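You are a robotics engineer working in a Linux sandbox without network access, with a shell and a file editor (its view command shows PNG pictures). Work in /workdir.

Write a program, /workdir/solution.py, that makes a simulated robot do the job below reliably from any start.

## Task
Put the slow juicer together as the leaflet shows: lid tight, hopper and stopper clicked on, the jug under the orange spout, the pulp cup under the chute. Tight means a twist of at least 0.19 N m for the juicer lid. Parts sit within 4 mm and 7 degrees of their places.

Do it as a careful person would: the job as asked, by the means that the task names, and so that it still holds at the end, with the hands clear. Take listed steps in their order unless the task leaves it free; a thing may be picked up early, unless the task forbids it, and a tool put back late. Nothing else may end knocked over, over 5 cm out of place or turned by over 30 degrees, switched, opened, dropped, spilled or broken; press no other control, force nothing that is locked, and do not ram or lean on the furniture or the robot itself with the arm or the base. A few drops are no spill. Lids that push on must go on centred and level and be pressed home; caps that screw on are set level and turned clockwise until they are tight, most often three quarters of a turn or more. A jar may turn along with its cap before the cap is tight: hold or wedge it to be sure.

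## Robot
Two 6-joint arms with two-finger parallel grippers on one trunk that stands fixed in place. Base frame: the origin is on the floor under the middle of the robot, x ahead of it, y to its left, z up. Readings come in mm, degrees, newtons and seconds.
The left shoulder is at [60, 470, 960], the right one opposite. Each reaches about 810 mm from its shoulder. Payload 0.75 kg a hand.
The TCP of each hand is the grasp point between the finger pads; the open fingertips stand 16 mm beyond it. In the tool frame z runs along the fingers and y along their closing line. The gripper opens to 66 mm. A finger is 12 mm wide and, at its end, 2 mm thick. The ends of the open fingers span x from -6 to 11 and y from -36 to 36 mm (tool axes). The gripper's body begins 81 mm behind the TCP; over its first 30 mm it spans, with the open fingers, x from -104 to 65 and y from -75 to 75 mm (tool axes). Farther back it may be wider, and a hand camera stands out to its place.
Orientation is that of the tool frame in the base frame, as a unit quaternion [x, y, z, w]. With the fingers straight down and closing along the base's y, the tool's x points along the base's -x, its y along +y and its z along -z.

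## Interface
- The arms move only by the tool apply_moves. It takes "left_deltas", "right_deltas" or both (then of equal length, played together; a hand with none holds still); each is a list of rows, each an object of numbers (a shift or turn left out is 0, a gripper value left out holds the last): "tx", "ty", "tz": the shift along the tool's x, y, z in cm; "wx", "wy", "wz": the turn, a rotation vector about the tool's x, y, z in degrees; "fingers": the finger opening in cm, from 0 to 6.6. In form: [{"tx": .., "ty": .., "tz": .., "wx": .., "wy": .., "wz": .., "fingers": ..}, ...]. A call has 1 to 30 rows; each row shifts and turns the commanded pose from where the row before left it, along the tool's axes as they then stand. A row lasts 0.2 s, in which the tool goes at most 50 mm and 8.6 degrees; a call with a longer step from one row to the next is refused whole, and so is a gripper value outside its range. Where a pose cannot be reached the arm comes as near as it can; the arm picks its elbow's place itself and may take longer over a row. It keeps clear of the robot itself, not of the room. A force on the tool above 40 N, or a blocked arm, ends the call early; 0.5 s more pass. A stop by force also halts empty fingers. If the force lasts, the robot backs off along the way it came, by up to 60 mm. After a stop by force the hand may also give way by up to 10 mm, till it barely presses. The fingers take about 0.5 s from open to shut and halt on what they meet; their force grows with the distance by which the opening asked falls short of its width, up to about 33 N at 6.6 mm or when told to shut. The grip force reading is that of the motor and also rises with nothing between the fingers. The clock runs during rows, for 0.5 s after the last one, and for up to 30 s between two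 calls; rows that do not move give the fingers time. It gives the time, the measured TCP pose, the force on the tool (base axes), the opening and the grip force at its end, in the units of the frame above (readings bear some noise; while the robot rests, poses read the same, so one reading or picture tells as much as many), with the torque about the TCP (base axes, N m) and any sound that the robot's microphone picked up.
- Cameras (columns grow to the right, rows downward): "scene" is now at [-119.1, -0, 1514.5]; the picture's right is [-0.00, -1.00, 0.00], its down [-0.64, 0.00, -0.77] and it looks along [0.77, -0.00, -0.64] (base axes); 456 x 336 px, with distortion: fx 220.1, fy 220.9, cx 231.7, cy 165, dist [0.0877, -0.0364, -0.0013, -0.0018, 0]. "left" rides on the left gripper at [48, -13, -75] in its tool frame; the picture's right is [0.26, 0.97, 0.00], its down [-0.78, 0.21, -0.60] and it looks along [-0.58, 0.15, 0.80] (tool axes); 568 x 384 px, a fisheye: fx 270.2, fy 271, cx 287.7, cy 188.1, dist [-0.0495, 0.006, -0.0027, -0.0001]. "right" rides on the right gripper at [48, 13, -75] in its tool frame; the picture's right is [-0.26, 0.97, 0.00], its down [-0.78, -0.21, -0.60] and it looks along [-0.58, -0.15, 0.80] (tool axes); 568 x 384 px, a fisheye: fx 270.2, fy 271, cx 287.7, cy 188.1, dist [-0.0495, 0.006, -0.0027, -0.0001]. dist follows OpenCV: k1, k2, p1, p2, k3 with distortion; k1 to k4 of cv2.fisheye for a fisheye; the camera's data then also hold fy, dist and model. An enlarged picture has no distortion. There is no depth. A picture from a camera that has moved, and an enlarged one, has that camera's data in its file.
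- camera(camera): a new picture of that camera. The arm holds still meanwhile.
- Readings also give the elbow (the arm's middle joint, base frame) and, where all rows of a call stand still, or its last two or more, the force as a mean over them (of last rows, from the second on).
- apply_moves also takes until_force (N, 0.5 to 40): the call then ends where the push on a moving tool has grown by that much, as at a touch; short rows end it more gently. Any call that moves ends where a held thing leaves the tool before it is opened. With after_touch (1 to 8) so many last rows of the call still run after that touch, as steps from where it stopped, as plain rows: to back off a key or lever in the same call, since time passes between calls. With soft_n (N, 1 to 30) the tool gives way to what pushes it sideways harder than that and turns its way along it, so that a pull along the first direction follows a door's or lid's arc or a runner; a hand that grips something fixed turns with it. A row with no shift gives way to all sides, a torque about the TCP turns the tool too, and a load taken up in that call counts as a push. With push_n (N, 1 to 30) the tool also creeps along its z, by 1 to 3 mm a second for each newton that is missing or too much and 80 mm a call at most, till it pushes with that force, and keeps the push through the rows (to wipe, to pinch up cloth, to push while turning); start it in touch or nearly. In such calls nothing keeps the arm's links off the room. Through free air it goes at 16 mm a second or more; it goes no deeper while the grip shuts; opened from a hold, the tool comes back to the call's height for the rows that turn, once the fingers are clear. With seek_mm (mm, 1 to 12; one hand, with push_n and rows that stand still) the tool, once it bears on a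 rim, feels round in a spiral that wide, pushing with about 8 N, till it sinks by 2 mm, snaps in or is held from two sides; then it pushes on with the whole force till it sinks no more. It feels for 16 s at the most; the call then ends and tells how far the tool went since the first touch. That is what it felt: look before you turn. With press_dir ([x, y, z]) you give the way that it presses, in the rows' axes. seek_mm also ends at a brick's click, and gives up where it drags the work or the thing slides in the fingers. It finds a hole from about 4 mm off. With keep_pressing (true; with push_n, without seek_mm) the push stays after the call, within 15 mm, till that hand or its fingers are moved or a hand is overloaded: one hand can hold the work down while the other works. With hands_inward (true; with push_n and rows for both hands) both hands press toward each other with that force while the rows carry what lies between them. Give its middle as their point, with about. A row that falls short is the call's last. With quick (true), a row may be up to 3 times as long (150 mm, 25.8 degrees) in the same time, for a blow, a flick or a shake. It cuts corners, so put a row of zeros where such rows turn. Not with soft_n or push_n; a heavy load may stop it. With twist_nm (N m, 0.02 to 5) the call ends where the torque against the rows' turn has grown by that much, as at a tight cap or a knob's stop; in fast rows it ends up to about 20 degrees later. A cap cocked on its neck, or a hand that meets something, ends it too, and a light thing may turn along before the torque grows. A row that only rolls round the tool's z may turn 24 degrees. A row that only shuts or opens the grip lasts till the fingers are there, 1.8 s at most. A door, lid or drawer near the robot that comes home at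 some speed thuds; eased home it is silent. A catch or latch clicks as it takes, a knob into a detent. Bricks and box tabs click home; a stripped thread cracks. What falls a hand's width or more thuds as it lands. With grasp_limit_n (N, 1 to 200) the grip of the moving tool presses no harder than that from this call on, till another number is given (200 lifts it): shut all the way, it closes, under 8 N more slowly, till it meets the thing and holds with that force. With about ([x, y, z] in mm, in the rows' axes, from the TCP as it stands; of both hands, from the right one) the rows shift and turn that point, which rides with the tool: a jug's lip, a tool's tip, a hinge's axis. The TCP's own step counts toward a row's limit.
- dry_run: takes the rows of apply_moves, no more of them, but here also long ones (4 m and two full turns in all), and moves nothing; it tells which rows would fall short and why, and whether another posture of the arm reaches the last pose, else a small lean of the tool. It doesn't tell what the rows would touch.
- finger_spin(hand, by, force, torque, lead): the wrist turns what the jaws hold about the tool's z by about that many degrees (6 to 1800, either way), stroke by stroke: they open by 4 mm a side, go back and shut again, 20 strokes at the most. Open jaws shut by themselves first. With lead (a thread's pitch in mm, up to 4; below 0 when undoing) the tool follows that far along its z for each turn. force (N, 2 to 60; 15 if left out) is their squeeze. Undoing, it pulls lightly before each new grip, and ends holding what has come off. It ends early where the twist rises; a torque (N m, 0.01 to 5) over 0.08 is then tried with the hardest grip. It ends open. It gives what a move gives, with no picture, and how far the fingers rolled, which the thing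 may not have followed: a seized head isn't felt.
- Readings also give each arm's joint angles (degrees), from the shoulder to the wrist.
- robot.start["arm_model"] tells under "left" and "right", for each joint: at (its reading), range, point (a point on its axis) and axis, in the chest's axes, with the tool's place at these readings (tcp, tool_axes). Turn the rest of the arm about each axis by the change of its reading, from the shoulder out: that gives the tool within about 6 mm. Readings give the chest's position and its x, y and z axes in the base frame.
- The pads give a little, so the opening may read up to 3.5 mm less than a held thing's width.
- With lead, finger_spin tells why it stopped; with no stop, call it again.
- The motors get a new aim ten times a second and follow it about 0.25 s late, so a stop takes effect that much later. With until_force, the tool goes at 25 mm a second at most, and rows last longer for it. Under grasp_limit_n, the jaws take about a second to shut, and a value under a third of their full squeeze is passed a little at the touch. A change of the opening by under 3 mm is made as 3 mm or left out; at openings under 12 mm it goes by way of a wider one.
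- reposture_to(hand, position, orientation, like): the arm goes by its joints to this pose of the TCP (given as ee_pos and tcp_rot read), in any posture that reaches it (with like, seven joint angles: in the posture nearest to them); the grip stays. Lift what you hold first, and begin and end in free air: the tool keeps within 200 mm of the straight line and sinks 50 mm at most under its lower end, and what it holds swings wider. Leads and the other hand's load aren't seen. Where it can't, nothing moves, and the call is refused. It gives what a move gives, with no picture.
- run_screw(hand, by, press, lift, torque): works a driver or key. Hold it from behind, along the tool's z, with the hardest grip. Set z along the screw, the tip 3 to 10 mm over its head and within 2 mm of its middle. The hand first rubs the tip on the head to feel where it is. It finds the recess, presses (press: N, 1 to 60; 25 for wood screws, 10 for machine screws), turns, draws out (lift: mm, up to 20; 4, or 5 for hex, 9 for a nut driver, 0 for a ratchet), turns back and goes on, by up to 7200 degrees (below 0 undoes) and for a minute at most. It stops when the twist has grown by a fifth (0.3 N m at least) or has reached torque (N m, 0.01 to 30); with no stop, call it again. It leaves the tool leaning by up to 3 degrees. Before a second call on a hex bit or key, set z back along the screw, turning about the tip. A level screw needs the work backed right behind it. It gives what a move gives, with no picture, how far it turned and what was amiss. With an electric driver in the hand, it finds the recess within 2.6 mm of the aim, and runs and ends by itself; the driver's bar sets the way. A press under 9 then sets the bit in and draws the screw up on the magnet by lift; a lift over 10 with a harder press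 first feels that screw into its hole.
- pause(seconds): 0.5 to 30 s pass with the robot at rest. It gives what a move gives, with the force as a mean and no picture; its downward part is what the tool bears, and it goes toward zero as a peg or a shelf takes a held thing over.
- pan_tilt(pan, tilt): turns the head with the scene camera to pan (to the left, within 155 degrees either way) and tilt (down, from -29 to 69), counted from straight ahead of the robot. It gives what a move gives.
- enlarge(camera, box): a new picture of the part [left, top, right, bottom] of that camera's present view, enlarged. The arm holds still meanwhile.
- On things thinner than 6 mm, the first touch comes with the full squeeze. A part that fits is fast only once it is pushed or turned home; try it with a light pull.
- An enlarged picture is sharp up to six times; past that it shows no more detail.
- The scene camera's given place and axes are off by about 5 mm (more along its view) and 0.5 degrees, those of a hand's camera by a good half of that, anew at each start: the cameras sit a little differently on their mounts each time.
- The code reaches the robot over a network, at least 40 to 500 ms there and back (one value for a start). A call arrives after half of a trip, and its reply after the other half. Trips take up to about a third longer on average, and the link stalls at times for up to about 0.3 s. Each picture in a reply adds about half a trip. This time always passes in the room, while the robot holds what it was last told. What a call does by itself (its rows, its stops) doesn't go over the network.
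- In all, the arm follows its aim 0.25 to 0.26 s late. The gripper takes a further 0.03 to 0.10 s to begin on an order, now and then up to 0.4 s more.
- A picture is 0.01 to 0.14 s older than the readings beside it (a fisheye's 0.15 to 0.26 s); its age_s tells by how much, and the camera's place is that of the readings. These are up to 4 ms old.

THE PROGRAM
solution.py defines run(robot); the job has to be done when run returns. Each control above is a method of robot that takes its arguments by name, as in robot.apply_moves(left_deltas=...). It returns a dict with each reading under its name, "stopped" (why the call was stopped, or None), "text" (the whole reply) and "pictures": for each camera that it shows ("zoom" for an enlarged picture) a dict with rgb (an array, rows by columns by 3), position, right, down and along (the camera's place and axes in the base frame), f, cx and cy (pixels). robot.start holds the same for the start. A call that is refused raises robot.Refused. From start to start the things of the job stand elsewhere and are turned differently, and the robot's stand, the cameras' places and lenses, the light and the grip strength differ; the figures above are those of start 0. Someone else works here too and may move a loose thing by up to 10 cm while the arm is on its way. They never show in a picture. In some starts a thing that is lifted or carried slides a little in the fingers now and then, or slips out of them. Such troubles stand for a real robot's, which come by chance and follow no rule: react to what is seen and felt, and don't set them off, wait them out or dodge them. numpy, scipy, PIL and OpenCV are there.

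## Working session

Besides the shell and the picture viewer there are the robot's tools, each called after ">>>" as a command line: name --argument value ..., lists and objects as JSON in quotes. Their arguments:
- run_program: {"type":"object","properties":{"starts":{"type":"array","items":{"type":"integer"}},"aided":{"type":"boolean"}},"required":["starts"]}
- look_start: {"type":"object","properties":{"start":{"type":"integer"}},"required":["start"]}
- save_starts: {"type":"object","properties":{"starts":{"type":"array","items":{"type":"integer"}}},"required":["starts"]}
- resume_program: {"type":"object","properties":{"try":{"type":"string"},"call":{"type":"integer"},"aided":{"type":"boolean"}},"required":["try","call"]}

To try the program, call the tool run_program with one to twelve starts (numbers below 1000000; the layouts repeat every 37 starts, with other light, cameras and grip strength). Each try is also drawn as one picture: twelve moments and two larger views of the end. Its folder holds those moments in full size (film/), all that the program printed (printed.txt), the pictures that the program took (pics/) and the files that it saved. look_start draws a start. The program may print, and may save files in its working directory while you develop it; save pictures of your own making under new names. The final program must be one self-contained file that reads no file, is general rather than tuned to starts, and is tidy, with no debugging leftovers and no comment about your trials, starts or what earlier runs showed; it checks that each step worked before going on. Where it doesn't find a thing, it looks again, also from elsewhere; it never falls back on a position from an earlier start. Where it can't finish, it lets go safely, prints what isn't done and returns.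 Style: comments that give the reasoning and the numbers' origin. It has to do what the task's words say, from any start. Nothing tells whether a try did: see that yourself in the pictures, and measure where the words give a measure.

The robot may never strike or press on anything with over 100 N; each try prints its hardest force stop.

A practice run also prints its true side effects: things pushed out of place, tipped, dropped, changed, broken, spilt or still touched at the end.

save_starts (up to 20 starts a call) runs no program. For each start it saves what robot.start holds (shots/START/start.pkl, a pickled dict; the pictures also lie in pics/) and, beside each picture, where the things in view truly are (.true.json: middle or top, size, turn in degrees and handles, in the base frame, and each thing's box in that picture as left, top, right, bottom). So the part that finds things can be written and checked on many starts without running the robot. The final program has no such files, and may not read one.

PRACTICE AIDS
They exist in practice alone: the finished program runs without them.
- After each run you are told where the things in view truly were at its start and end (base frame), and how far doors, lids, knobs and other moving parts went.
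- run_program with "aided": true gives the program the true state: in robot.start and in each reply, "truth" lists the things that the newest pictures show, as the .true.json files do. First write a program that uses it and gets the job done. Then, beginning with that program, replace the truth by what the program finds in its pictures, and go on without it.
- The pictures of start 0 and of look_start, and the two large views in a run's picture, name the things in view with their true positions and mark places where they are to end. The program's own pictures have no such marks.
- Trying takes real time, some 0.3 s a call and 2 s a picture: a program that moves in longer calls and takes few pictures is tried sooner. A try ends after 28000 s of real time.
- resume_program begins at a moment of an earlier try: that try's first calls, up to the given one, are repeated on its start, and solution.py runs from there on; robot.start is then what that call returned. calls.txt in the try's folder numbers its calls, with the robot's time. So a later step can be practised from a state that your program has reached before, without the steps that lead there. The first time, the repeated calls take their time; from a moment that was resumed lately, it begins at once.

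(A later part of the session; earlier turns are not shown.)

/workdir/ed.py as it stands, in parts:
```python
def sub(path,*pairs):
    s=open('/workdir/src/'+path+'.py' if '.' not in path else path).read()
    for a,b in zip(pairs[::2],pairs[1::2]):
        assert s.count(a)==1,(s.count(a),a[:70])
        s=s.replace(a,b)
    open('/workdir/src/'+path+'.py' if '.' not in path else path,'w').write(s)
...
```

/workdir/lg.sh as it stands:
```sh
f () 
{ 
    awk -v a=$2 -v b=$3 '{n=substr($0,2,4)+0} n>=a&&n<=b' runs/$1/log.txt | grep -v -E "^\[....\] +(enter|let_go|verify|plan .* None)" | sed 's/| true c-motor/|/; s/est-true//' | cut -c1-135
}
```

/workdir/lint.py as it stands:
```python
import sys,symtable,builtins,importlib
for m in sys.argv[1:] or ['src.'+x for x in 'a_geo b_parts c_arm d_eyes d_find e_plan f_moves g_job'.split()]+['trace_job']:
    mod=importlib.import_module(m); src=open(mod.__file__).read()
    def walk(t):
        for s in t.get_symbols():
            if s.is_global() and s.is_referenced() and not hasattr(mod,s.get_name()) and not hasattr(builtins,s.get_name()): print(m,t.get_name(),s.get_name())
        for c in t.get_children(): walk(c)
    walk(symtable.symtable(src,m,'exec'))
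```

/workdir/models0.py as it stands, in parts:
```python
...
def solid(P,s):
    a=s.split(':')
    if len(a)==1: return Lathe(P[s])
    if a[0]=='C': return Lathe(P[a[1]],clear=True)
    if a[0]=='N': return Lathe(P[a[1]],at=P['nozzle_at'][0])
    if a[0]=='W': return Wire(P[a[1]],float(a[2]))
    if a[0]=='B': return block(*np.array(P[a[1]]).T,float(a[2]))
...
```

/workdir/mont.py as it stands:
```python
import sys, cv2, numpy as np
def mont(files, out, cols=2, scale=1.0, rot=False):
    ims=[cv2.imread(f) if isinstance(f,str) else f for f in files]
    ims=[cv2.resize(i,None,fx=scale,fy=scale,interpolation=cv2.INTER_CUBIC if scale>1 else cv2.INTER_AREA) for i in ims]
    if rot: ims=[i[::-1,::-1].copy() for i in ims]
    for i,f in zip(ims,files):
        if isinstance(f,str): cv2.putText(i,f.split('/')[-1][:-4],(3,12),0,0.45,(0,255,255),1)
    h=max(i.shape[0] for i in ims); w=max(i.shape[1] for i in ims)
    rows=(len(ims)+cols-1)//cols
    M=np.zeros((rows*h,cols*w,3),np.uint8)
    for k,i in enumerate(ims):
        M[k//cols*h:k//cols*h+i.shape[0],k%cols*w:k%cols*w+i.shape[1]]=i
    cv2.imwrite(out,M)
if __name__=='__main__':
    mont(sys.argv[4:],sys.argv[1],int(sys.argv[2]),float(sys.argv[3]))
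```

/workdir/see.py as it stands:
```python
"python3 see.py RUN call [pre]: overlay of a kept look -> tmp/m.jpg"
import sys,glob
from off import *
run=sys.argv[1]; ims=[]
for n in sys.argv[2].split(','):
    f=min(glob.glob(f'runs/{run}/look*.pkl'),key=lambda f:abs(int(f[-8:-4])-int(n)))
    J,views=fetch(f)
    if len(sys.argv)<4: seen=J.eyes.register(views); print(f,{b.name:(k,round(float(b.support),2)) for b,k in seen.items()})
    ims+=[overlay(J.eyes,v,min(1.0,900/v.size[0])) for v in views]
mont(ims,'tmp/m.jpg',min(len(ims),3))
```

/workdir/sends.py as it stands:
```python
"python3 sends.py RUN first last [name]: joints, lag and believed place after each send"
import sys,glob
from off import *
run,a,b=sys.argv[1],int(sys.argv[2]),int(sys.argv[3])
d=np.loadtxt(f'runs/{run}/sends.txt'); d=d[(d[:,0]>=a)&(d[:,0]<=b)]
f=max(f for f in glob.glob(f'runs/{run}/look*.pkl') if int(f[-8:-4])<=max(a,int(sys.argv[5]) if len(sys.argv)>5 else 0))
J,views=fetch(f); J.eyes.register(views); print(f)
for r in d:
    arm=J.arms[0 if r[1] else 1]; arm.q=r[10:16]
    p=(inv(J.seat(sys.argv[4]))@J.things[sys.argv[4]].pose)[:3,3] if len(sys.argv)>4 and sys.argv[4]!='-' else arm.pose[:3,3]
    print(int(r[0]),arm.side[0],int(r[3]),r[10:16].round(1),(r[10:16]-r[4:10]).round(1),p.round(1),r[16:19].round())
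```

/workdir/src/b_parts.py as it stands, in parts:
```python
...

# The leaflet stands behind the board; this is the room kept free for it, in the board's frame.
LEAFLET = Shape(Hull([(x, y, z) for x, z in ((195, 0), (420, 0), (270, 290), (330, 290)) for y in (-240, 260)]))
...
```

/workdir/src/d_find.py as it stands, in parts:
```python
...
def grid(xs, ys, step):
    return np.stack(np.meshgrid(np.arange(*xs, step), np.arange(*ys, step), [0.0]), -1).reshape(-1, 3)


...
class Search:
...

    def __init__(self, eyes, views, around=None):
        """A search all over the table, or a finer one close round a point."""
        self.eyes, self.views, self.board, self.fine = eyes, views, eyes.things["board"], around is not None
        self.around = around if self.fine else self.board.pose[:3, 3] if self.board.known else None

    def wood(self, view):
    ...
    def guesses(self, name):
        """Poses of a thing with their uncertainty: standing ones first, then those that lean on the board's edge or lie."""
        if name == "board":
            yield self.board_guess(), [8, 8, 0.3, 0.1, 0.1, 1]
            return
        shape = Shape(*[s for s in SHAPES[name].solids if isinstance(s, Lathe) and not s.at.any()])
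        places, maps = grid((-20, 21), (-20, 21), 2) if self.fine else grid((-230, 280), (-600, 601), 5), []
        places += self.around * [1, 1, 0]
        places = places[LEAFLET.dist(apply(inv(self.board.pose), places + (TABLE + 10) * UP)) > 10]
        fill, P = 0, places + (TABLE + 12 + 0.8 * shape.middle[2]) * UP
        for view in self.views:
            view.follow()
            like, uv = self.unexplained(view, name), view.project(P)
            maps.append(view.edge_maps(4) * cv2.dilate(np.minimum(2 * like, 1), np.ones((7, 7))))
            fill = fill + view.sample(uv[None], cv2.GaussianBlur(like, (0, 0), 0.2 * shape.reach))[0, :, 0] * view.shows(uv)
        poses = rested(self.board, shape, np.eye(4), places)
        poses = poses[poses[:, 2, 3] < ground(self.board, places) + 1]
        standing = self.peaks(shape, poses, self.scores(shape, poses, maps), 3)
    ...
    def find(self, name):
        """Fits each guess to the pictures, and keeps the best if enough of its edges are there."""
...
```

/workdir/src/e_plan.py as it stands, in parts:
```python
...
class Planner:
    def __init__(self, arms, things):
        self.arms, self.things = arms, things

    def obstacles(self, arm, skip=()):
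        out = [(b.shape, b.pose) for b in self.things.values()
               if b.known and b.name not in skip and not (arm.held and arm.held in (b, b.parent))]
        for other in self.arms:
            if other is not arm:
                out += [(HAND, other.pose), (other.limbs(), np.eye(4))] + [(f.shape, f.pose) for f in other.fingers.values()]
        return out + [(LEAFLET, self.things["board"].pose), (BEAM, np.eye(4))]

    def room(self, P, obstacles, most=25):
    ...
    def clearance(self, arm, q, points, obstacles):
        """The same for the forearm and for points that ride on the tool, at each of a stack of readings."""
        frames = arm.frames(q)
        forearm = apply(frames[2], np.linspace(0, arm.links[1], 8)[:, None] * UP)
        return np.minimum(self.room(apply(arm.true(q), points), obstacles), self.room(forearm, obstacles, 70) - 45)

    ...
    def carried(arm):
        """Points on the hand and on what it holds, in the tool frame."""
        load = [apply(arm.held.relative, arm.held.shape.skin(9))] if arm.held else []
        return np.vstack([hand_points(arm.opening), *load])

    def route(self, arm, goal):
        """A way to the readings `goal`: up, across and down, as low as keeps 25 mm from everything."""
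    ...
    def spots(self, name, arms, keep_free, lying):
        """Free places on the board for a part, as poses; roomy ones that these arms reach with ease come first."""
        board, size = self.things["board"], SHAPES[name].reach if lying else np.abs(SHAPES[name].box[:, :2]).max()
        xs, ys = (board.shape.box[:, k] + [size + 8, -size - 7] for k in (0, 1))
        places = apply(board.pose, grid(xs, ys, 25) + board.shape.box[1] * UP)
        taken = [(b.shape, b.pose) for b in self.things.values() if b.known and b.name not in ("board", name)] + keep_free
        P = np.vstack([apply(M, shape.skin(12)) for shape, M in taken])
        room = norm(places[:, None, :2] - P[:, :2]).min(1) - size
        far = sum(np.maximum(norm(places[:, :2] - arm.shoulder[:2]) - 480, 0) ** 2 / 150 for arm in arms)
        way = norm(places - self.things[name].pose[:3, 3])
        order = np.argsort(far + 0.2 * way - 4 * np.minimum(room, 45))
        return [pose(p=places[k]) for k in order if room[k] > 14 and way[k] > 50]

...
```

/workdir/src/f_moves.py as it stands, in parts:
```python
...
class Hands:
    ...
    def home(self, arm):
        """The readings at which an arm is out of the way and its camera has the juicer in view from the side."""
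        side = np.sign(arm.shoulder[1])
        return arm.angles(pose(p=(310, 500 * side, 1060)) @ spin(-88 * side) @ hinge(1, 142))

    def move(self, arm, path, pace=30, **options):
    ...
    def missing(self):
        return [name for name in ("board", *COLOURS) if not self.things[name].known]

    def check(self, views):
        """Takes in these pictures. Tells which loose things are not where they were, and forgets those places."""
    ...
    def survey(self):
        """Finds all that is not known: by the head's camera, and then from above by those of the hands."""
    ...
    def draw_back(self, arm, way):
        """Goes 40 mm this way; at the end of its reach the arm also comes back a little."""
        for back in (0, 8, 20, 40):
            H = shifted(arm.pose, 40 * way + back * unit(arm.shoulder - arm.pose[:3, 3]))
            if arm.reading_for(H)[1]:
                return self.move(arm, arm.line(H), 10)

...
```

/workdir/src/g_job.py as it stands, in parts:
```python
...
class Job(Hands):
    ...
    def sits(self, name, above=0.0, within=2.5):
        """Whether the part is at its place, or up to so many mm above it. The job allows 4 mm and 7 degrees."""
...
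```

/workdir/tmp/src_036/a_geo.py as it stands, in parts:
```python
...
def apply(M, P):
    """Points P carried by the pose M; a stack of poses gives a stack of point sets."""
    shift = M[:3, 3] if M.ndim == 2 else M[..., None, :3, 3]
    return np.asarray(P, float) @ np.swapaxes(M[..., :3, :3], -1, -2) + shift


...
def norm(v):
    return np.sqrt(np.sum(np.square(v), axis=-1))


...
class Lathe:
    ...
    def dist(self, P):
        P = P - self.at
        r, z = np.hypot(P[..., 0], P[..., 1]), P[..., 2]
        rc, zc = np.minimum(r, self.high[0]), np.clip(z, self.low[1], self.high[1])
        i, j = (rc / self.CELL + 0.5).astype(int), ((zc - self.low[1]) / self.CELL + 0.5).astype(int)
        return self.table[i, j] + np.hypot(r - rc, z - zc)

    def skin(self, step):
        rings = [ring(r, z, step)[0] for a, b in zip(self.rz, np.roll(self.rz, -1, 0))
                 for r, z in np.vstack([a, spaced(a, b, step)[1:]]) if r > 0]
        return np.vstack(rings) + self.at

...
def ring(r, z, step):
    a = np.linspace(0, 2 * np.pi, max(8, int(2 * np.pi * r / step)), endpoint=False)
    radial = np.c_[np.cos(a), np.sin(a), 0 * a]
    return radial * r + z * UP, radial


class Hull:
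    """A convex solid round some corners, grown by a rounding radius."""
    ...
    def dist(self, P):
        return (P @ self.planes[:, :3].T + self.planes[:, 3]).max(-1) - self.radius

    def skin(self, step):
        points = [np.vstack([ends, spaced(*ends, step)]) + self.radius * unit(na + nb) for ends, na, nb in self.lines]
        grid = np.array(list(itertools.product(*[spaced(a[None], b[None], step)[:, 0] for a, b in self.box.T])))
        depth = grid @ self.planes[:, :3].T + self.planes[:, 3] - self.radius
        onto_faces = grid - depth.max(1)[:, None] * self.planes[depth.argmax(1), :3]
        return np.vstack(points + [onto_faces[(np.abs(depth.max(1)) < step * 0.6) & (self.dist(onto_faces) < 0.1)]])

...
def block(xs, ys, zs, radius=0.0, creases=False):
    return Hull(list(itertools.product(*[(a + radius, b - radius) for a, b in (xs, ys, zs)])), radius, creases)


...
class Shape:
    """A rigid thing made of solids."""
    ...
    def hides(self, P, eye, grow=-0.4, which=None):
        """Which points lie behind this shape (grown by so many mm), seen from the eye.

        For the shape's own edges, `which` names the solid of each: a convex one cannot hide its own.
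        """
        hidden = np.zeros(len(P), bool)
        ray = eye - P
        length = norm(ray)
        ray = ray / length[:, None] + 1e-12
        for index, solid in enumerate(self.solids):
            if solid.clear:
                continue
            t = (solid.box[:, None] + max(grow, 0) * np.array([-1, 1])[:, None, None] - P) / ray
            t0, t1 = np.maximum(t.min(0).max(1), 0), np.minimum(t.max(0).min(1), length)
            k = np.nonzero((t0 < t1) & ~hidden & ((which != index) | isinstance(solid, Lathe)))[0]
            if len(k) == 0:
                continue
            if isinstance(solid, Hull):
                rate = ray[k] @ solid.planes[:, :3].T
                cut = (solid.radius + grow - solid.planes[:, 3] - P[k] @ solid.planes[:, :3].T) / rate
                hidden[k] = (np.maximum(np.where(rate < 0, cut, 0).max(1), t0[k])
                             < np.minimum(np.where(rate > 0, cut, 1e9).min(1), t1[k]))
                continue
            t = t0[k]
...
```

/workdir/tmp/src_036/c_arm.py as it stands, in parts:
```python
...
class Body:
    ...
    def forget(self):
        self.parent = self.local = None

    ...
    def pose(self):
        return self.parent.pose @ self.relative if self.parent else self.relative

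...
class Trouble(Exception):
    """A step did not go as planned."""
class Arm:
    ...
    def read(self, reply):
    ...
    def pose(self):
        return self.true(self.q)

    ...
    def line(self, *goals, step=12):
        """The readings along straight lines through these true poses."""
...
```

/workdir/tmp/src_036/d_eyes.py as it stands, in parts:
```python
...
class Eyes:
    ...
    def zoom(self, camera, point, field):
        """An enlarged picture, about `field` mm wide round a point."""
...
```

```bash
cd /workdir; cat off.py; cat dbg.py | head -60; ls runs/039_start13/look028* runs/039_start14/look024* runs/038_start3/look025* runs/038_start11/look027* 2>&1 | tr '\n' ' '; ./py see.py 039_start13 289; cp tmp/m.jpg tmp/m1.jpg; ./py see.py 039_start14 248; cp tmp/m.jpg tmp/m2.jpg
```

```text
"offline: load a checkpoint without a robot"
from trace_job import *
class Dummy:
    start={}; Refused=RuntimeError
def ck(path): return load(Dummy(),path)
from src.d_eyes import *
import pickle,time
from mont import mont
np.set_printoptions(precision=2,suppress=True,linewidth=200)
def truepose(t):
    n=t['name'].split()[-1]
    M=pose(rot([0,0,t['yaw']+90]),t['centre'])
    M=M@pose(p=(*dict(jug=(16,0),bowl=(0,6)).get(n,(0,0)),0)); M[2,3]=t['foot_top_z'][0]
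    return M
def truths(T): return {t['name'].split()[-1]:t for t in T or [] if 'foot_top_z' in t}
def overlay(eyes,view,scale=1.5,flip=None,gamma=0.75):
    rgb=(255*(view.lens['rgb']/255.)**gamma).astype(np.uint8)
    im=cv2.resize(np.ascontiguousarray(rgb[:,:,::-1]),None,fx=scale,fy=scale,interpolation=cv2.INTER_CUBIC)
    for v,b,X,N in eyes.sights([view]):
        M=b.pose; X=apply(M,X); hit=edge_pull(view,X,N@M[:3,:3].T,X[0],2.5)[2]
        for (u,w),h in zip((view.project(X)+0.5)*scale-0.5,hit):
            cv2.circle(im,(int(round(u*16)),int(round(w*16))),15,(0,255,0) if h>0.3 else (0,0,255),-1,cv2.LINE_AA,4)
    return im[::-1,::-1].copy() if (view.camera.name!='scene' if flip is None else flip) else im
runs/038_start11/look0270.pkl runs/038_start11/look0274.pkl runs/038_start3/look0253.pkl runs/038_start3/look0259.pkl runs/039_start13/look0280.pkl runs/039_start13/look0283.pkl runs/039_start13/look0289.pkl runs/039_start14/look0248.pkl runs/039_start13/look0289.pkl {'finger': (64, 0.96), 'board': (222, 0.64), 'motor': (325, 0.52), 'sieve': (249, 0.83), 'bowl': (1157, 0.7), 'stopper': (87, 0.77), 'cage': (276, 0.61), 'strainer': (102, 0.29), 'lid': (286, 0.63), 'hopper': (180, 0.63), 'pusher': (44, 0.17), 'jug': (92, 0.81)}
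runs/039_start14/look0248.pkl {'finger': (150, 0.69), 'board': (554, 0.39), 'motor': (803, 0.59), 'cup': (168, 0.94), 'sieve': (571, 0.83), 'bowl': (1984, 0.48), 'cage': (930, 0.81), 'strainer': (268, 0.76), 'lid': (102, 0.22), 'hopper': (75, 0.22), 'jug': (185, 0.8), 'auger': (19, 0.18), 'pusher': (111, 0.72)}
```

View /workdir/tmp/m1.jpg

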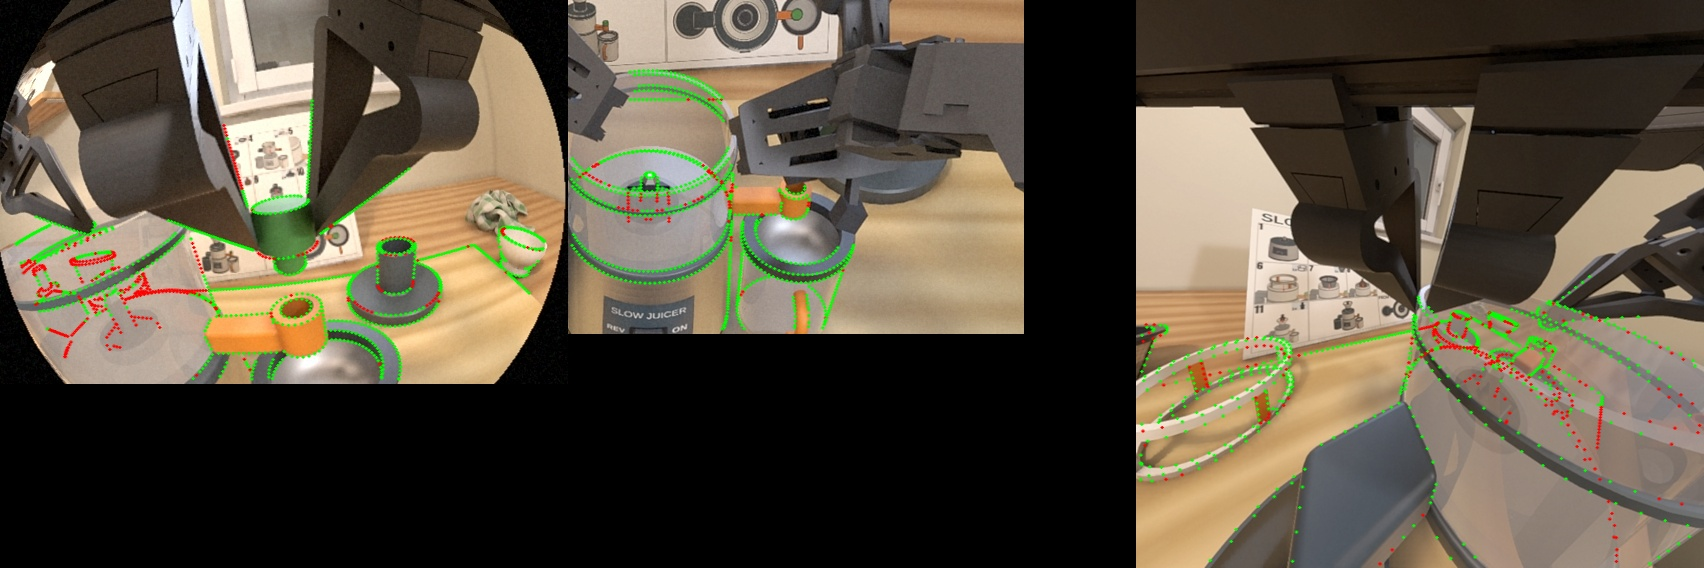

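View /workdir/tmp/m2.jpg

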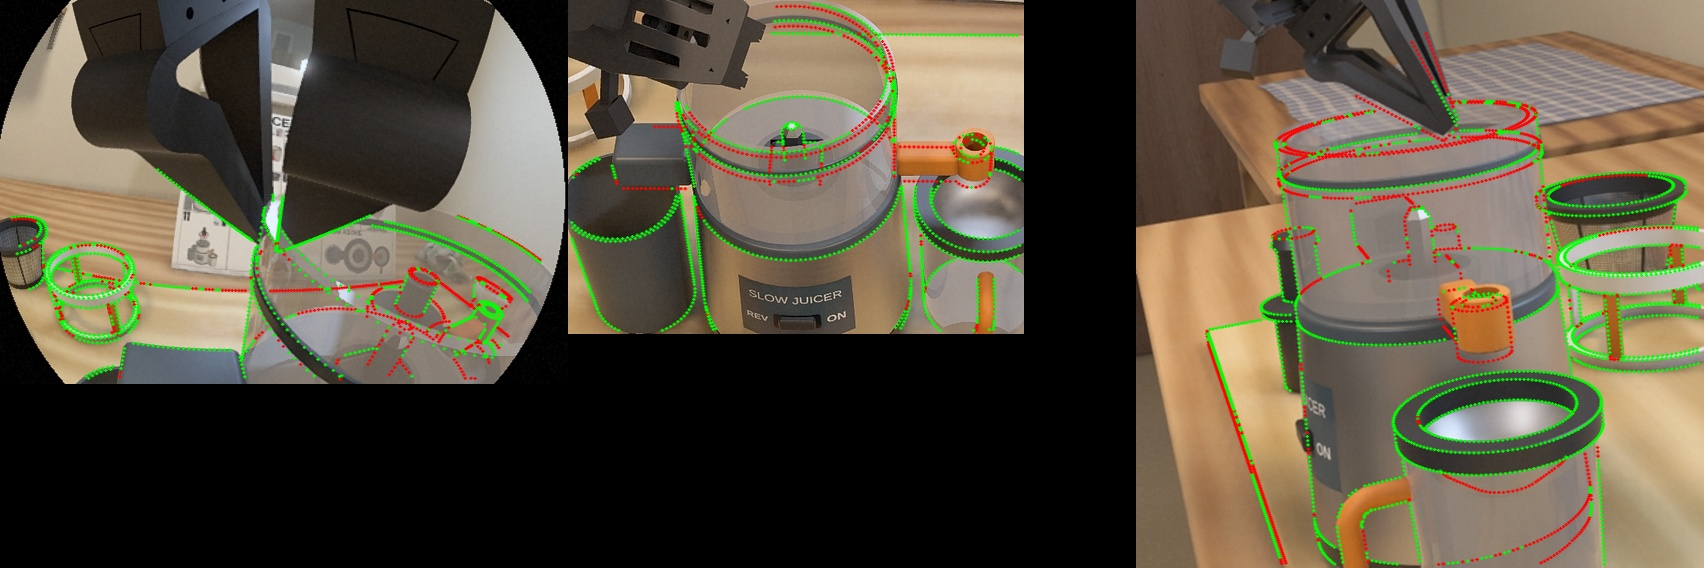

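```bash
cd /workdir; . ./lg.sh; f 038_start19 168 215; ./py sends.py 038_start19 168 186; ./py see.py 038_start19 176,179,183
```

```text
[ 169] == FIT bowl t 313.4 cpu 72 01:52:58
[ 169]   plan bowl right cost 0.2 turn 0 pad [ 29. -50.  69.] lean 30
[ 169] pick right bowl [ 26. -52.  79.] 
[ 173]     look bowl bowl:  [-0.8  5.6  0.3] lean 0.1/0 yaw -0.2/0 foot 757.3/757.0 sup 0.77
[ 173]     refind bowl True
[ 174]      MOVED bowl [-25.  17.   0.] tilt 0 0
[ 176]     look bowl bowl:  [-0.4  5.6  0.5] lean 0.1/0 yaw 0.0/0 foot 757.5/757.0 sup 0.72
[ 176]     refind bowl True
[ 177]      MOVED bowl [-10.  10.   0.] tilt 0 0
[ 180]    held gap 0.0 grip 25.8 F [1.7 1.2 2.6] q [42.  59.  51.7 -7.1 38.7 15.3]
[ 183]    look bowl bowl:  [ 6.8 -8.2 26.6] lean 1.5/0 yaw 0.1/-1 foot 783.5/757.0 sup 0.15
[ 183]  !! Trouble('the bowl did not come along')
[ 183] PRINT Trying again: the bowl did not come along.
[ 183] recover 
[ 184]  put_away right 
[ 184]   set_down right [529.  -2. 757.] 
[ 187]      look bowl bowl:  [ 7.4 -5.7 25.2] lean 0.9/0 yaw 0.1/-1 foot 782.2/757.0 sup 0.16
[ 189]      lowered to -1.5 of 0 F [2.3 3.5 4.4]
[ 194]      look bowl bowl:  [-0.6  6.   0.4] lean 0.1/0 yaw -1.4/-1 foot 757.4/757.0 sup 0.74
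[ 196] == FIT bowl t 373.6 cpu 83 01:53:52
[ 196]   plan bowl left cost 0.2 turn 0 pad [41. 41. 69.] lean 30
[ 196] pick left bowl [39. 44. 79.] 
[ 200]     look bowl bowl:  [-0.5  6.1  0.1] lean 0.1/0 yaw -1.4/-1 foot 757.1/757.0 sup 0.79
[ 200]     refind bowl True
[ 203]     look bowl bowl:  [-0.5  6.1  0.2] lean 0.1/0 yaw -1.4/-1 foot 757.2/757.0 sup 0.75
[ 203]     refind bowl True
[ 207]    held gap 3.0 grip 33.1 F [ 12.9 -10.6   1.8] q [-38.6  58.3  53.1  -8.8  36.1  11.3]
[ 212]    look bowl bowl:  [0.4 5.2 0.1] lean 1.1/1 yaw -2.5/-2 foot 862.2/860.0 sup 0.74
[ 213] insert left bowl 0 
runs/038_start19/look0167.pkl
168 r 20 [ -32.5   -1.   100.5   33.   100.6 -120.3] [-0.6  0.5  0.1  0.5  0.4 -0.8] [ 308.4 -493.9 1064.1] [1. 0. 0.]
169 r 3 [ -32.5   -1.   100.5   33.   100.6 -120.2] [-0.6  0.5  0.1  0.5  0.4 -0.7] [ 308.5 -493.9 1064.2] [-3.  1. -2.]
170 r 3 [ -32.5   -1.   100.5   33.   100.6 -120.1] [-0.6  0.5  0.1  0.5  0.4 -0.6] [ 308.5 -493.9 1064.3] [-2.  1. -2.]
171 r 29 [39.7 56.4 44.8 -6.8 46.7 12.3] [-0.1  1.1 -0.4  0.8  0.6 -0.8] [577.1 -66.7 901.1] [10.  8.  1.]
174 r 8 [39.3 59.2 48.5 -7.8 40.6 13.7] [ 0.   0.9  0.2  0.7  0.1 -0.2] [579.  -72.1 854.2] [-5. -4. -2.]
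177 r 7 [ 41.7  57.8  52.4 -10.9  37.3  18.1] [-0.5 -0.3  0.1  0.3 -0.1 -0.2] [561.9 -58.5 850.9] [4. 1. 3.]
178 r 6 [41.5 58.2 51.5 -8.7 37.9 16.1] [-0.7 -0.5 -0.8  0.3  0.5 -0.4] [561.5 -56.3 850.4] [6. 2. 6.]
179 r 6 [41.2 58.4 51.4 -7.5 38.7 15.3] [-0.9 -1.  -0.8  0.1  0.2  0. ] [559.9 -58.2 847.4] [-2. -8.  8.]
180 r 5 [42.  59.  51.7 -7.1 38.7 15.3] [-0.1 -0.4 -0.6  0.5  0.2  0. ] [551.6 -52.2 839.1] [2. 1. 3.]
181 r 12 [42.2 57.2 49.4 -6.4 44.2 14.5] [ 0.   0.7  0.1  0.5  0.3 -0.2] [548.4 -52.5 864.8] [-0. -1. -1.]
184 r 12 [42.2 55.6 45.5 -5.9 50.1 13.7] [ 0.1  0.8 -0.2  0.4  0.2 -0.4] [548.7 -51.9 899.4] [5. 5. 1.]
185 r 10 [42.3 57.2 49.8 -6.4 43.1 14.7] [-0.   1.  -0.4  0.6  0.7 -0.4] [548.7 -50.6 863.6] [ 1.  1. -1.]
runs/038_start19/look0176.pkl {'finger': (84, 0.92), 'board': (244, 0.66), 'motor': (234, 0.77), 'bowl': (1163, 0.12), 'cage': (490, 0.74), 'strainer': (36, 0.8), 'lid': (151, 0.87), 'cup': (155, 0.99), 'jug': (7, 0.59), 'sieve': (179, 0.97)}
runs/038_start19/look0176.pkl {'finger': (84, 0.92), 'board': (244, 0.66), 'motor': (234, 0.77), 'bowl': (1163, 0.12), 'cage': (490, 0.74), 'strainer': (36, 0.8), 'lid': (151, 0.87), 'cup': (155, 0.99), 'jug': (7, 0.59), 'sieve': (179, 0.97)}
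runs/038_start19/look0183.pkl {'finger': (43, 0.93), 'board': (236, 0.66), 'bowl': (1220, 0.15), 'stopper': (20, 0.42), 'cage': (635, 0.78), 'strainer': (78, 0.76), 'lid': (129, 0.88), 'motor': (192, 0.95), 'cup': (157, 0.99), 'jug': (8, 0.7), 'sieve': (142, 0.97), 'auger': (13, 0.49)}
```

View /workdir/tmp/m.jpg

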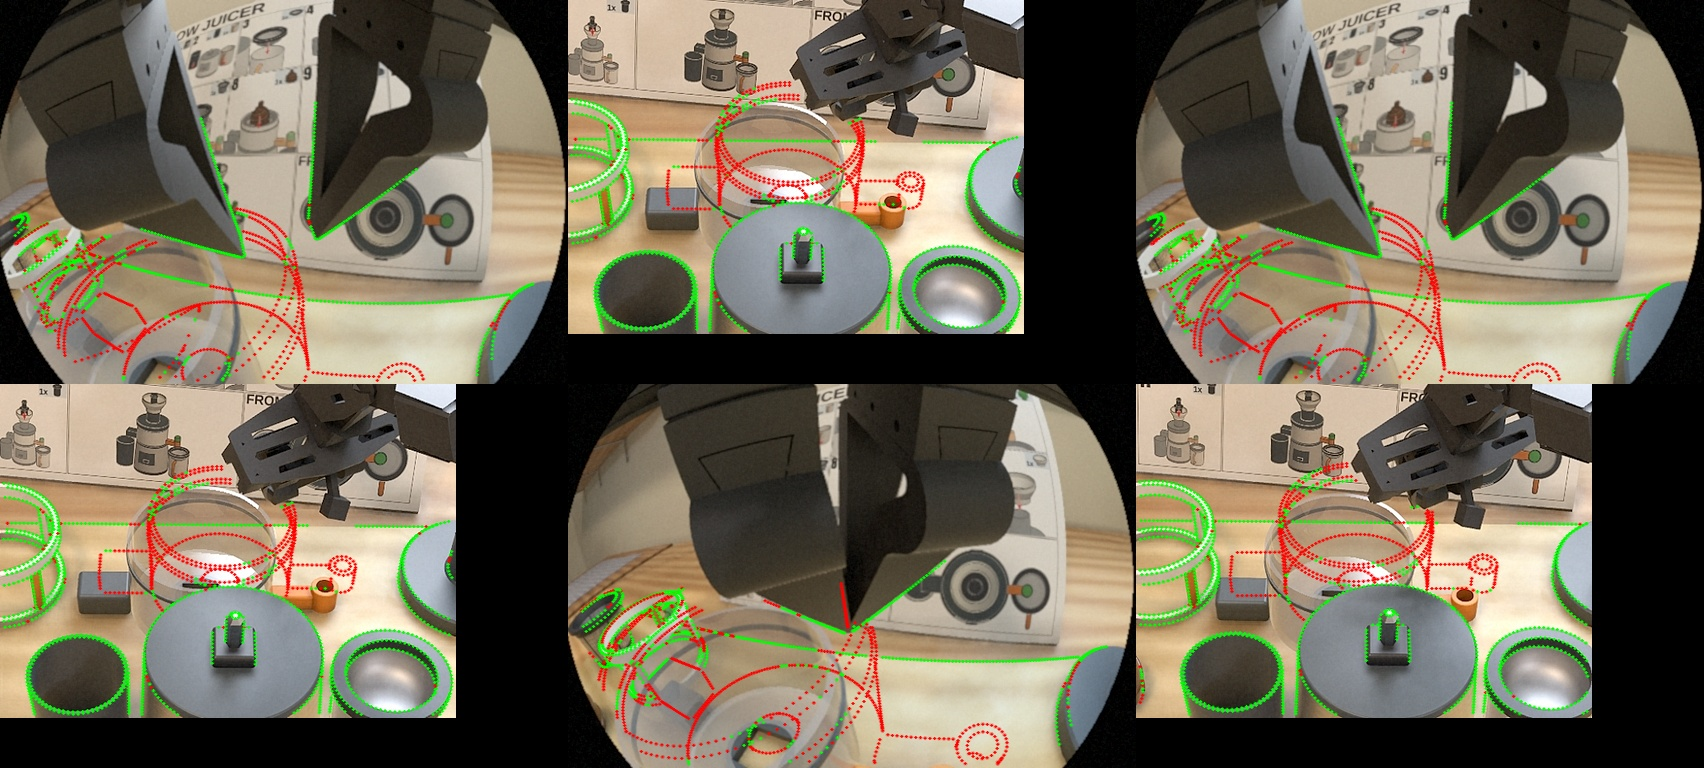

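```bash
cd /workdir; cp -r src tmp/src_039; cat ed.py; cat > tmp/e1.py <<'EOF'
from ed import *
sub('a_geo','''        For the shape's own edges, `which` names the solid of each: a convex one cannot hide its own.
        """''','''        For the shape's own edges, `which` names the solid of each: a convex one cannot hide its own.
        A clear solid shows itself and what is in it, but through both its walls an edge is too faint.
        """''',
'''            if solid.clear:
                continue
            t = (solid.box''','''            if solid.clear and which is not None:
                continue
            t = (solid.box''',
'''            k = np.nonzero((t0 < t1) & ~hidden & ((which != index) | isinstance(solid, Lathe)))[0]
''','''            liable = norm(P[:, :2]) > solid.box[1, 0] + 3 if solid.clear else (which != index) | isinstance(solid, Lathe)
            k = np.nonzero((t0 < t1) & ~hidden & liable)[0]
''')
sub('b_parts','''# The leaflet stands behind''','''# A thing that has gone missing may be anywhere in this block round its old place: 100 mm off, and as large as the lid.
HAZE = Shape(block((-165, 165), (-165, 165), (0, TABLE + 115), 60))

# The leaflet stands behind''')
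sub('d_find','''    def __init__(self, eyes, views, around=None):
        """A search all over the table, or a finer one close round a point."""
        self.eyes, self.views, self.board, self.fine = eyes, views, eyes.things["board"], around is not None
        self.around = around if self.fine else self.board.pose[:3, 3] if self.board.known else None
''','''    def __init__(self, eyes, views, around=None, within=np.inf):
        """A search all over the table or within so many mm of a point. A narrow one is made on a finer grid."""
        self.eyes, self.views, self.board = eyes, views, eyes.things["board"]
        self.around, self.within, self.fine = around, within, within < 30
''','''        places, maps = grid((-20, 21), (-20, 21), 2) if self.fine else grid((-230, 280), (-600, 601), 5), []
        places += self.around * [1, 1, 0]
        places = places[LEAFLET.dist(apply(inv(self.board.pose), places + (TABLE + 10) * UP)) > 10]
        fill, P = 0, places''','''        middle = self.board.pose[:3, 3] if self.around is None else self.around
        places = grid((-24, 25), (-24, 25), 2) if self.fine else grid((-230, 280), (-600, 601), 5)
        places = places[norm(places) <= self.within] + middle * [1, 1, 0]
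        places = places[LEAFLET.dist(apply(inv(self.board.pose), places + (TABLE + 10) * UP)) > 10]
        maps, fill, P = [], 0, places''')
sub('e_plan','''        self.arms, self.things = arms, things
''','''        self.arms, self.things = arms, things
        self.lost = {}  # where each thing was that has gone missing since the last survey

    def hazes(self):
        return [(HAZE, pose(p=place * [1, 1, 0])) for name, place in self.lost.items() if not self.things[name].known]
''','''(BEAM, np.eye(4))]
''','''(BEAM, np.eye(4))] + self.hazes()
''','''        P = np.vstack([apply(M, shape.skin(12)) for shape, M in taken])
        room = norm(places[:, None, :2] - P[:, :2]).min(1) - size
''','''        P = np.vstack([apply(M, shape.skin(12)) for shape, M in taken])
        room = np.minimum(norm(places[:, None, :2] - P[:, :2]).min(1), self.room(places[:, None] + 300 * UP, [], 1e3)) - size
''')
EOF
grep -n "spots" src/*.py | head
```

```text
def sub(path,*pairs):
    s=open('/workdir/src/'+path+'.py' if '.' not in path else path).read()
    for a,b in zip(pairs[::2],pairs[1::2]):
        assert s.count(a)==1,(s.count(a),a[:70])
        s=s.replace(a,b)
    open('/workdir/src/'+path+'.py' if '.' not in path else path,'w').write(s)
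def redo(path,name,new):
    "replace the def of this name (method or function)"
    import re
    p='/workdir/src/'+path+'.py'; s=open(p).read()
    m=re.search(r'^( *)def '+name+r'\(',s,re.M); ind=m.group(1)
    e=re.compile(r'^(?: {0,%d})\S'%len(ind),re.M).search(s,s.index('\n',m.start())+1)
    end=e.start() if e else len(s); tail=s[m.start():end]; blank=tail[len(tail.rstrip('\n')):]
    s=s[:m.start()]+(new.strip('\n')+blank if new.strip() else '')+s[end:]
    open(p,'w').write(s)
src/e_plan.py:192:    def spots(self, name, arms, keep_free, lying):
src/g_job.py:61:    def spots(self, name, arms, lying=False):
src/g_job.py:62:        return self.planner.spots(name, arms, [(SHAPES[other], self.seat(other)) for other in ("cup", "jug")], lying)
src/g_job.py:67:        for spot in self.spots(name, [nearest(self.arms, start), nearest(self.arms_for(name), self.seat(name))])[:50]:
src/g_job.py:83:        for spot, way in itertools.product(self.spots(name, [nearest(self.arms, body.pose)], True)[:20:2], range(0, 360, 45)):
src/g_job.py:312:        for spot in self.spots(body.name, [arm])[:40]:
```

```bash
cd /workdir; python3 - <<'EOF'
s=open('tmp/e1.py').read()
s=s.replace('''HAZE = Shape(block((-165, 165), (-165, 165), (0, TABLE + 115), 60))''','''HAZE = Shape(Hull(np.vstack([ring(170, z, 90)[0] for z in (TABLE, TABLE + 115)])))''').replace('anywhere in this block round','anywhere in this disc round')
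i=s.index(",'''        P = np.vstack([apply(M, shape.skin(12)) for shape, M in taken])")
s=s[:i]+''','''+"'''for shape, M in taken])''','''for shape, M in taken + self.hazes()])''',"+"""
'''        ends = self.clearance(arm, np.array([arm.q, goal]), points, obstacles)
''','''        ends = self.clearance(arm, np.array([arm.q, goal]), points, obstacles)
        if ends[1] < 5: LOG('   ROUTE END', ends)
        if ends[1] < -2:
            raise Trouble(f"there is no room for the {arm.side} hand")
''','''            wanted, least = (np.minimum(np.minimum(share * ends[0] + rate * gone, share * ends[1] + rate * (gone[-1] - gone)), most)
                             for share, rate, most in ((1, 0.2, 25), (0.5, 0.04, 12)))
''','''            wanted, least = (np.minimum(np.minimum(first + rate * gone, last + rate * (gone[-1] - gone)), most)
                             for (first, last), rate, most in ((ends, 0.2, 25), (np.minimum(ends, ends / 2), 0.04, 12)))
''')
"""
s+=r"""
sub('f_moves','''            name = arm.held.name
            arm.held = arm.held.forget()
            raise Trouble(f"the {name} slipped out of the fingers")
''','''            body, arm.held = arm.held, None
            self.lose(body)
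            raise Trouble(f"the {body.name} slipped out of the fingers")
''','''    def travel(self, arm, H):
''','''    def lose(self, body):
        self.planner.lost[body.name] = body.pose[:3, 3]
        body.forget()

    def go(self, arm, goal):
        \"\"\"Takes an arm to these readings by a free way. From beside a missing thing it first goes straight up.\"\"\"
        for _ in range(4):
            if self.planner.clearance(arm, arm.q[None], self.planner.carried(arm), self.planner.hazes())[0] < 5:
                self.draw_back(arm, UP)
        self.move(arm, self.planner.route(arm, goal), 25 if arm.held else 40)

    def travel(self, arm, H):
''','''        self.move(arm, self.planner.route(arm, goal), 25 if arm.held else 40)

    def rest''','''        self.go(arm, goal)

    def rest''','''                self.move(arm, self.planner.route(arm, self.home(arm)), 40)
''','''                self.go(arm, self.home(arm))
''','''                    gone.append((body, body.pose[:3, 3]))
                    body.forget()
''','''                    gone.append(body)
                    self.lose(body)
''','''            wanted = self.missing()

    def doubtful''','''            wanted = self.missing()
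        self.planner.lost.clear()

    def doubtful''','''        for body, place in self.check(views):
            Search(self.eyes, [self.eyes.zoom(self.eyes.head, place, 420), views[0]]).find(body.name)
''','''        for body in self.check(views):  # a thing is moved by 100 mm at most
            place = self.planner.lost[body.name]
            Search(self.eyes, [self.eyes.zoom(self.eyes.head, place, 420), views[0]], place, 115).find(body.name)
            if self.doubtful(body.name):
                body.forget()
''','''views, apply(body.pose, body.shape.middle * UP)).find(body.name)''','''views, apply(body.pose, body.shape.middle * UP), 24).find(body.name)''',
'''    def set_down(self, arm, goal):''','''    def need_room(self, arm, H, but=None):
        \"\"\"Makes sure that no loose thing has come to where the hand and its load are about to go.\"\"\"
        loose = [(b.shape, b.pose) for b in self.things.values() if b.known and b.parent is None and b.name in PARTS and b.name != but]
        if self.planner.room(apply(H[None], self.planner.carried(arm)), loose + self.planner.hazes())[0] < -1:
            raise Trouble(f"something is in the way of the {arm.held.name}")

    def set_down(self, arm, goal):''','''        self.move(arm, arm.line(at(6)), 8)
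''','''        self.need_room(arm, at(6))
        self.move(arm, arm.line(at(6)), 8)
''')
sub('g_job','''            self.rest(way.arm)
        return bool(plan)''','''            self.rest(way.arm)
            if self.missing():
                self.survey()
        return bool(plan)''','''            twist = 0
            self.enter''','''            twist = 0
            self.need_room(arm, at(end + 3), part.base)
            self.enter''','''        self.set_down(arm, arm.taken_from)
''','''        self.planner.lost.clear()  # nothing stood there a moment ago
        self.set_down(arm, arm.taken_from)
''','''until it has twice stopped the hand.''','''until it is down and has stopped the hand twice running.''',
'''        heading, stops, turned, squeeze = yaw(lid.pose), 0, 0, 14
''','''        heading, turned, squeeze, cut, tight = yaw(lid.pose), 0, 14, None, False
''','''        while stops < 2 and turned < 480:''','''        while not tight and turned < 600:''',
'''            seated = self.sits("lid", within=1.2)
''','''            seated, stopped = self.sits("lid", within=1.5), bool(cut)
''','''            squeeze += 5 * (seated and not cut)
''','''            tight = seated and stopped and bool(cut) and angle < 25
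            squeeze += 5 * (seated and not cut)
''','''            stops += bool(cut) and self.sits("lid")
''','','''        if stops:
            self.fast.add("lid")''','''        if tight:
            self.fast.add("lid")''','''        if not stops:''','''        if not tight:''')
sub('trace_job.py',"for b,_ in o]","for b in o]")
"""
open('tmp/e1.py','w').write(s)
EOF
./py tmp/e1.py && ./py lint.py; grep -h "  turn " runs/03[89]*/log.txt | awk '{print $1,$2,$3,$4,$5}' | sed 's/\[ *[0-9]*\]//' | tr '\n' ';' | cut -c1-2500; echo; for r in runs/03[89]_*; do grep -B1 "  turn " $r/log.txt | grep "look lid" | tail -2 | cut -c1-80; done
```

```text
src.b_parts top side
src.b_parts top z
src.b_parts top x
src.b_parts top y
 turn 105 None; turn 209 None; turn 313 None; turn 327 stopped; turn 342 stopped; turn 105 None; turn 209 None; turn 298 stopped; turn 299 stopped; turn 105 None; turn 210 None; turn 263 stopped; turn 265 stopped; turn 104 None; turn 208 None; turn 275 stopped; turn 279 stopped; turn 105 None; turn 209 None; turn 264 stopped; turn 267 stopped; turn 105 None; turn 210 None; turn 266 stopped; turn 270 stopped; turn 105 None; turn 210 None; turn 314 None; turn 323 stopped; turn 330 stopped; turn 105 None; turn 210 None; turn 277 stopped; turn 279 stopped; turn 105 None; turn 210 None; turn 314 None; turn 324 stopped; turn 335 stopped; turn 105 None; turn 209 None; turn 263 stopped; turn 268 stopped; turn 105 None; turn 210 None; turn 313 None; turn 320 stopped; turn 323 stopped; turn 105 None; turn 173 stopped; turn 266 stopped; turn 269 stopped;

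[ 793]    look lid off [-0.2 -0.3  4.8] lean 0.3 yaw 30 sup 0.79/0.90 | true c-m
[ 802]    look lid off [-0.2 -0.2  1.8] lean 0.3 yaw 30 sup 0.77/0.91 | true c-m
[ 661]    look lid off [-0.2  0.1  7.1] lean 0.1 yaw 30 sup 0.81/0.90 | true c-m
[ 670]    look lid off [-0.3 -0.1  4.5] lean 0.1 yaw 30 sup 0.80/0.91 | true c-m
[ 685]    look lid off [-0.1  0.   7.2] lean 0.2 yaw 30 sup 0.85/0.90 | true c-m
[ 694]    look lid off [-0.1  0.   4.4] lean 0.1 yaw 30 sup 0.85/0.90 | true c-m
[ 718]    look lid off [-0.1 -0.1  4.1] lean 0.2 yaw 30 sup 0.81/0.94 | true c-m
[ 680]    look lid off [-0.1 -0.   3.9] lean 0.2 yaw 15 sup 0.78/0.90 | true c-m
[ 782]    look lid off [-0.1 -0.1  7.1] lean 0.1 yaw -45 sup 0.78/0.90 | true c-
[ 791]    look lid off [-0.2 -0.2  4.2] lean 0.1 yaw -45 sup 0.78/0.91 | true c-
[ 675]    look lid off [-0.3 -0.1  4.8] lean 0.2 yaw 45 sup 0.78/0.93 | true c-m
[ 684]    look lid off [-0.3 -0.3  2.1] lean 0.2 yaw 45 sup 0.76/0.94 | true c-m
[ 649]    look lid off [-0.1 -0.1  7.1] lean 0.2 yaw -30 sup 0.77/0.91 | true c-
[ 658]    look lid off [-0.1  0.1  4.2] lean 0.2 yaw -30 sup 0.78/0.93 | true c-
[ 713]    look lid off [ 0.1 -0.   4.3] lean 0.3 yaw 30 sup 0.82/0.86 | true c-m
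[ 723]    look lid off [ 0.1 -0.1  1.3] lean 0.2 yaw 30 sup 0.83/0.87 | true c-m
[ 630]    look lid off [-0.3 -0.1  7.2] lean 0.2 yaw 1 sup 0.78/0.92 | true c-mo
[ 639]    look lid off [-0.3 -0.1  4.3] lean 0.2 yaw 1 sup 0.78/0.93 | true c-mo
[ 642]    look lid off [-0.1 -0.1  4.2] lean 0.1 yaw 15 sup 0.73/0.92 | true c-m
[ 651]    look lid off [-0.1 -0.1  1.6] lean 0.0 yaw 15 sup 0.74/0.90 | true c-m
[ 734]    look lid off [-0.2 -0.1  7.2] lean 0.3 yaw -14 sup 0.79/0.89 | true c-
```

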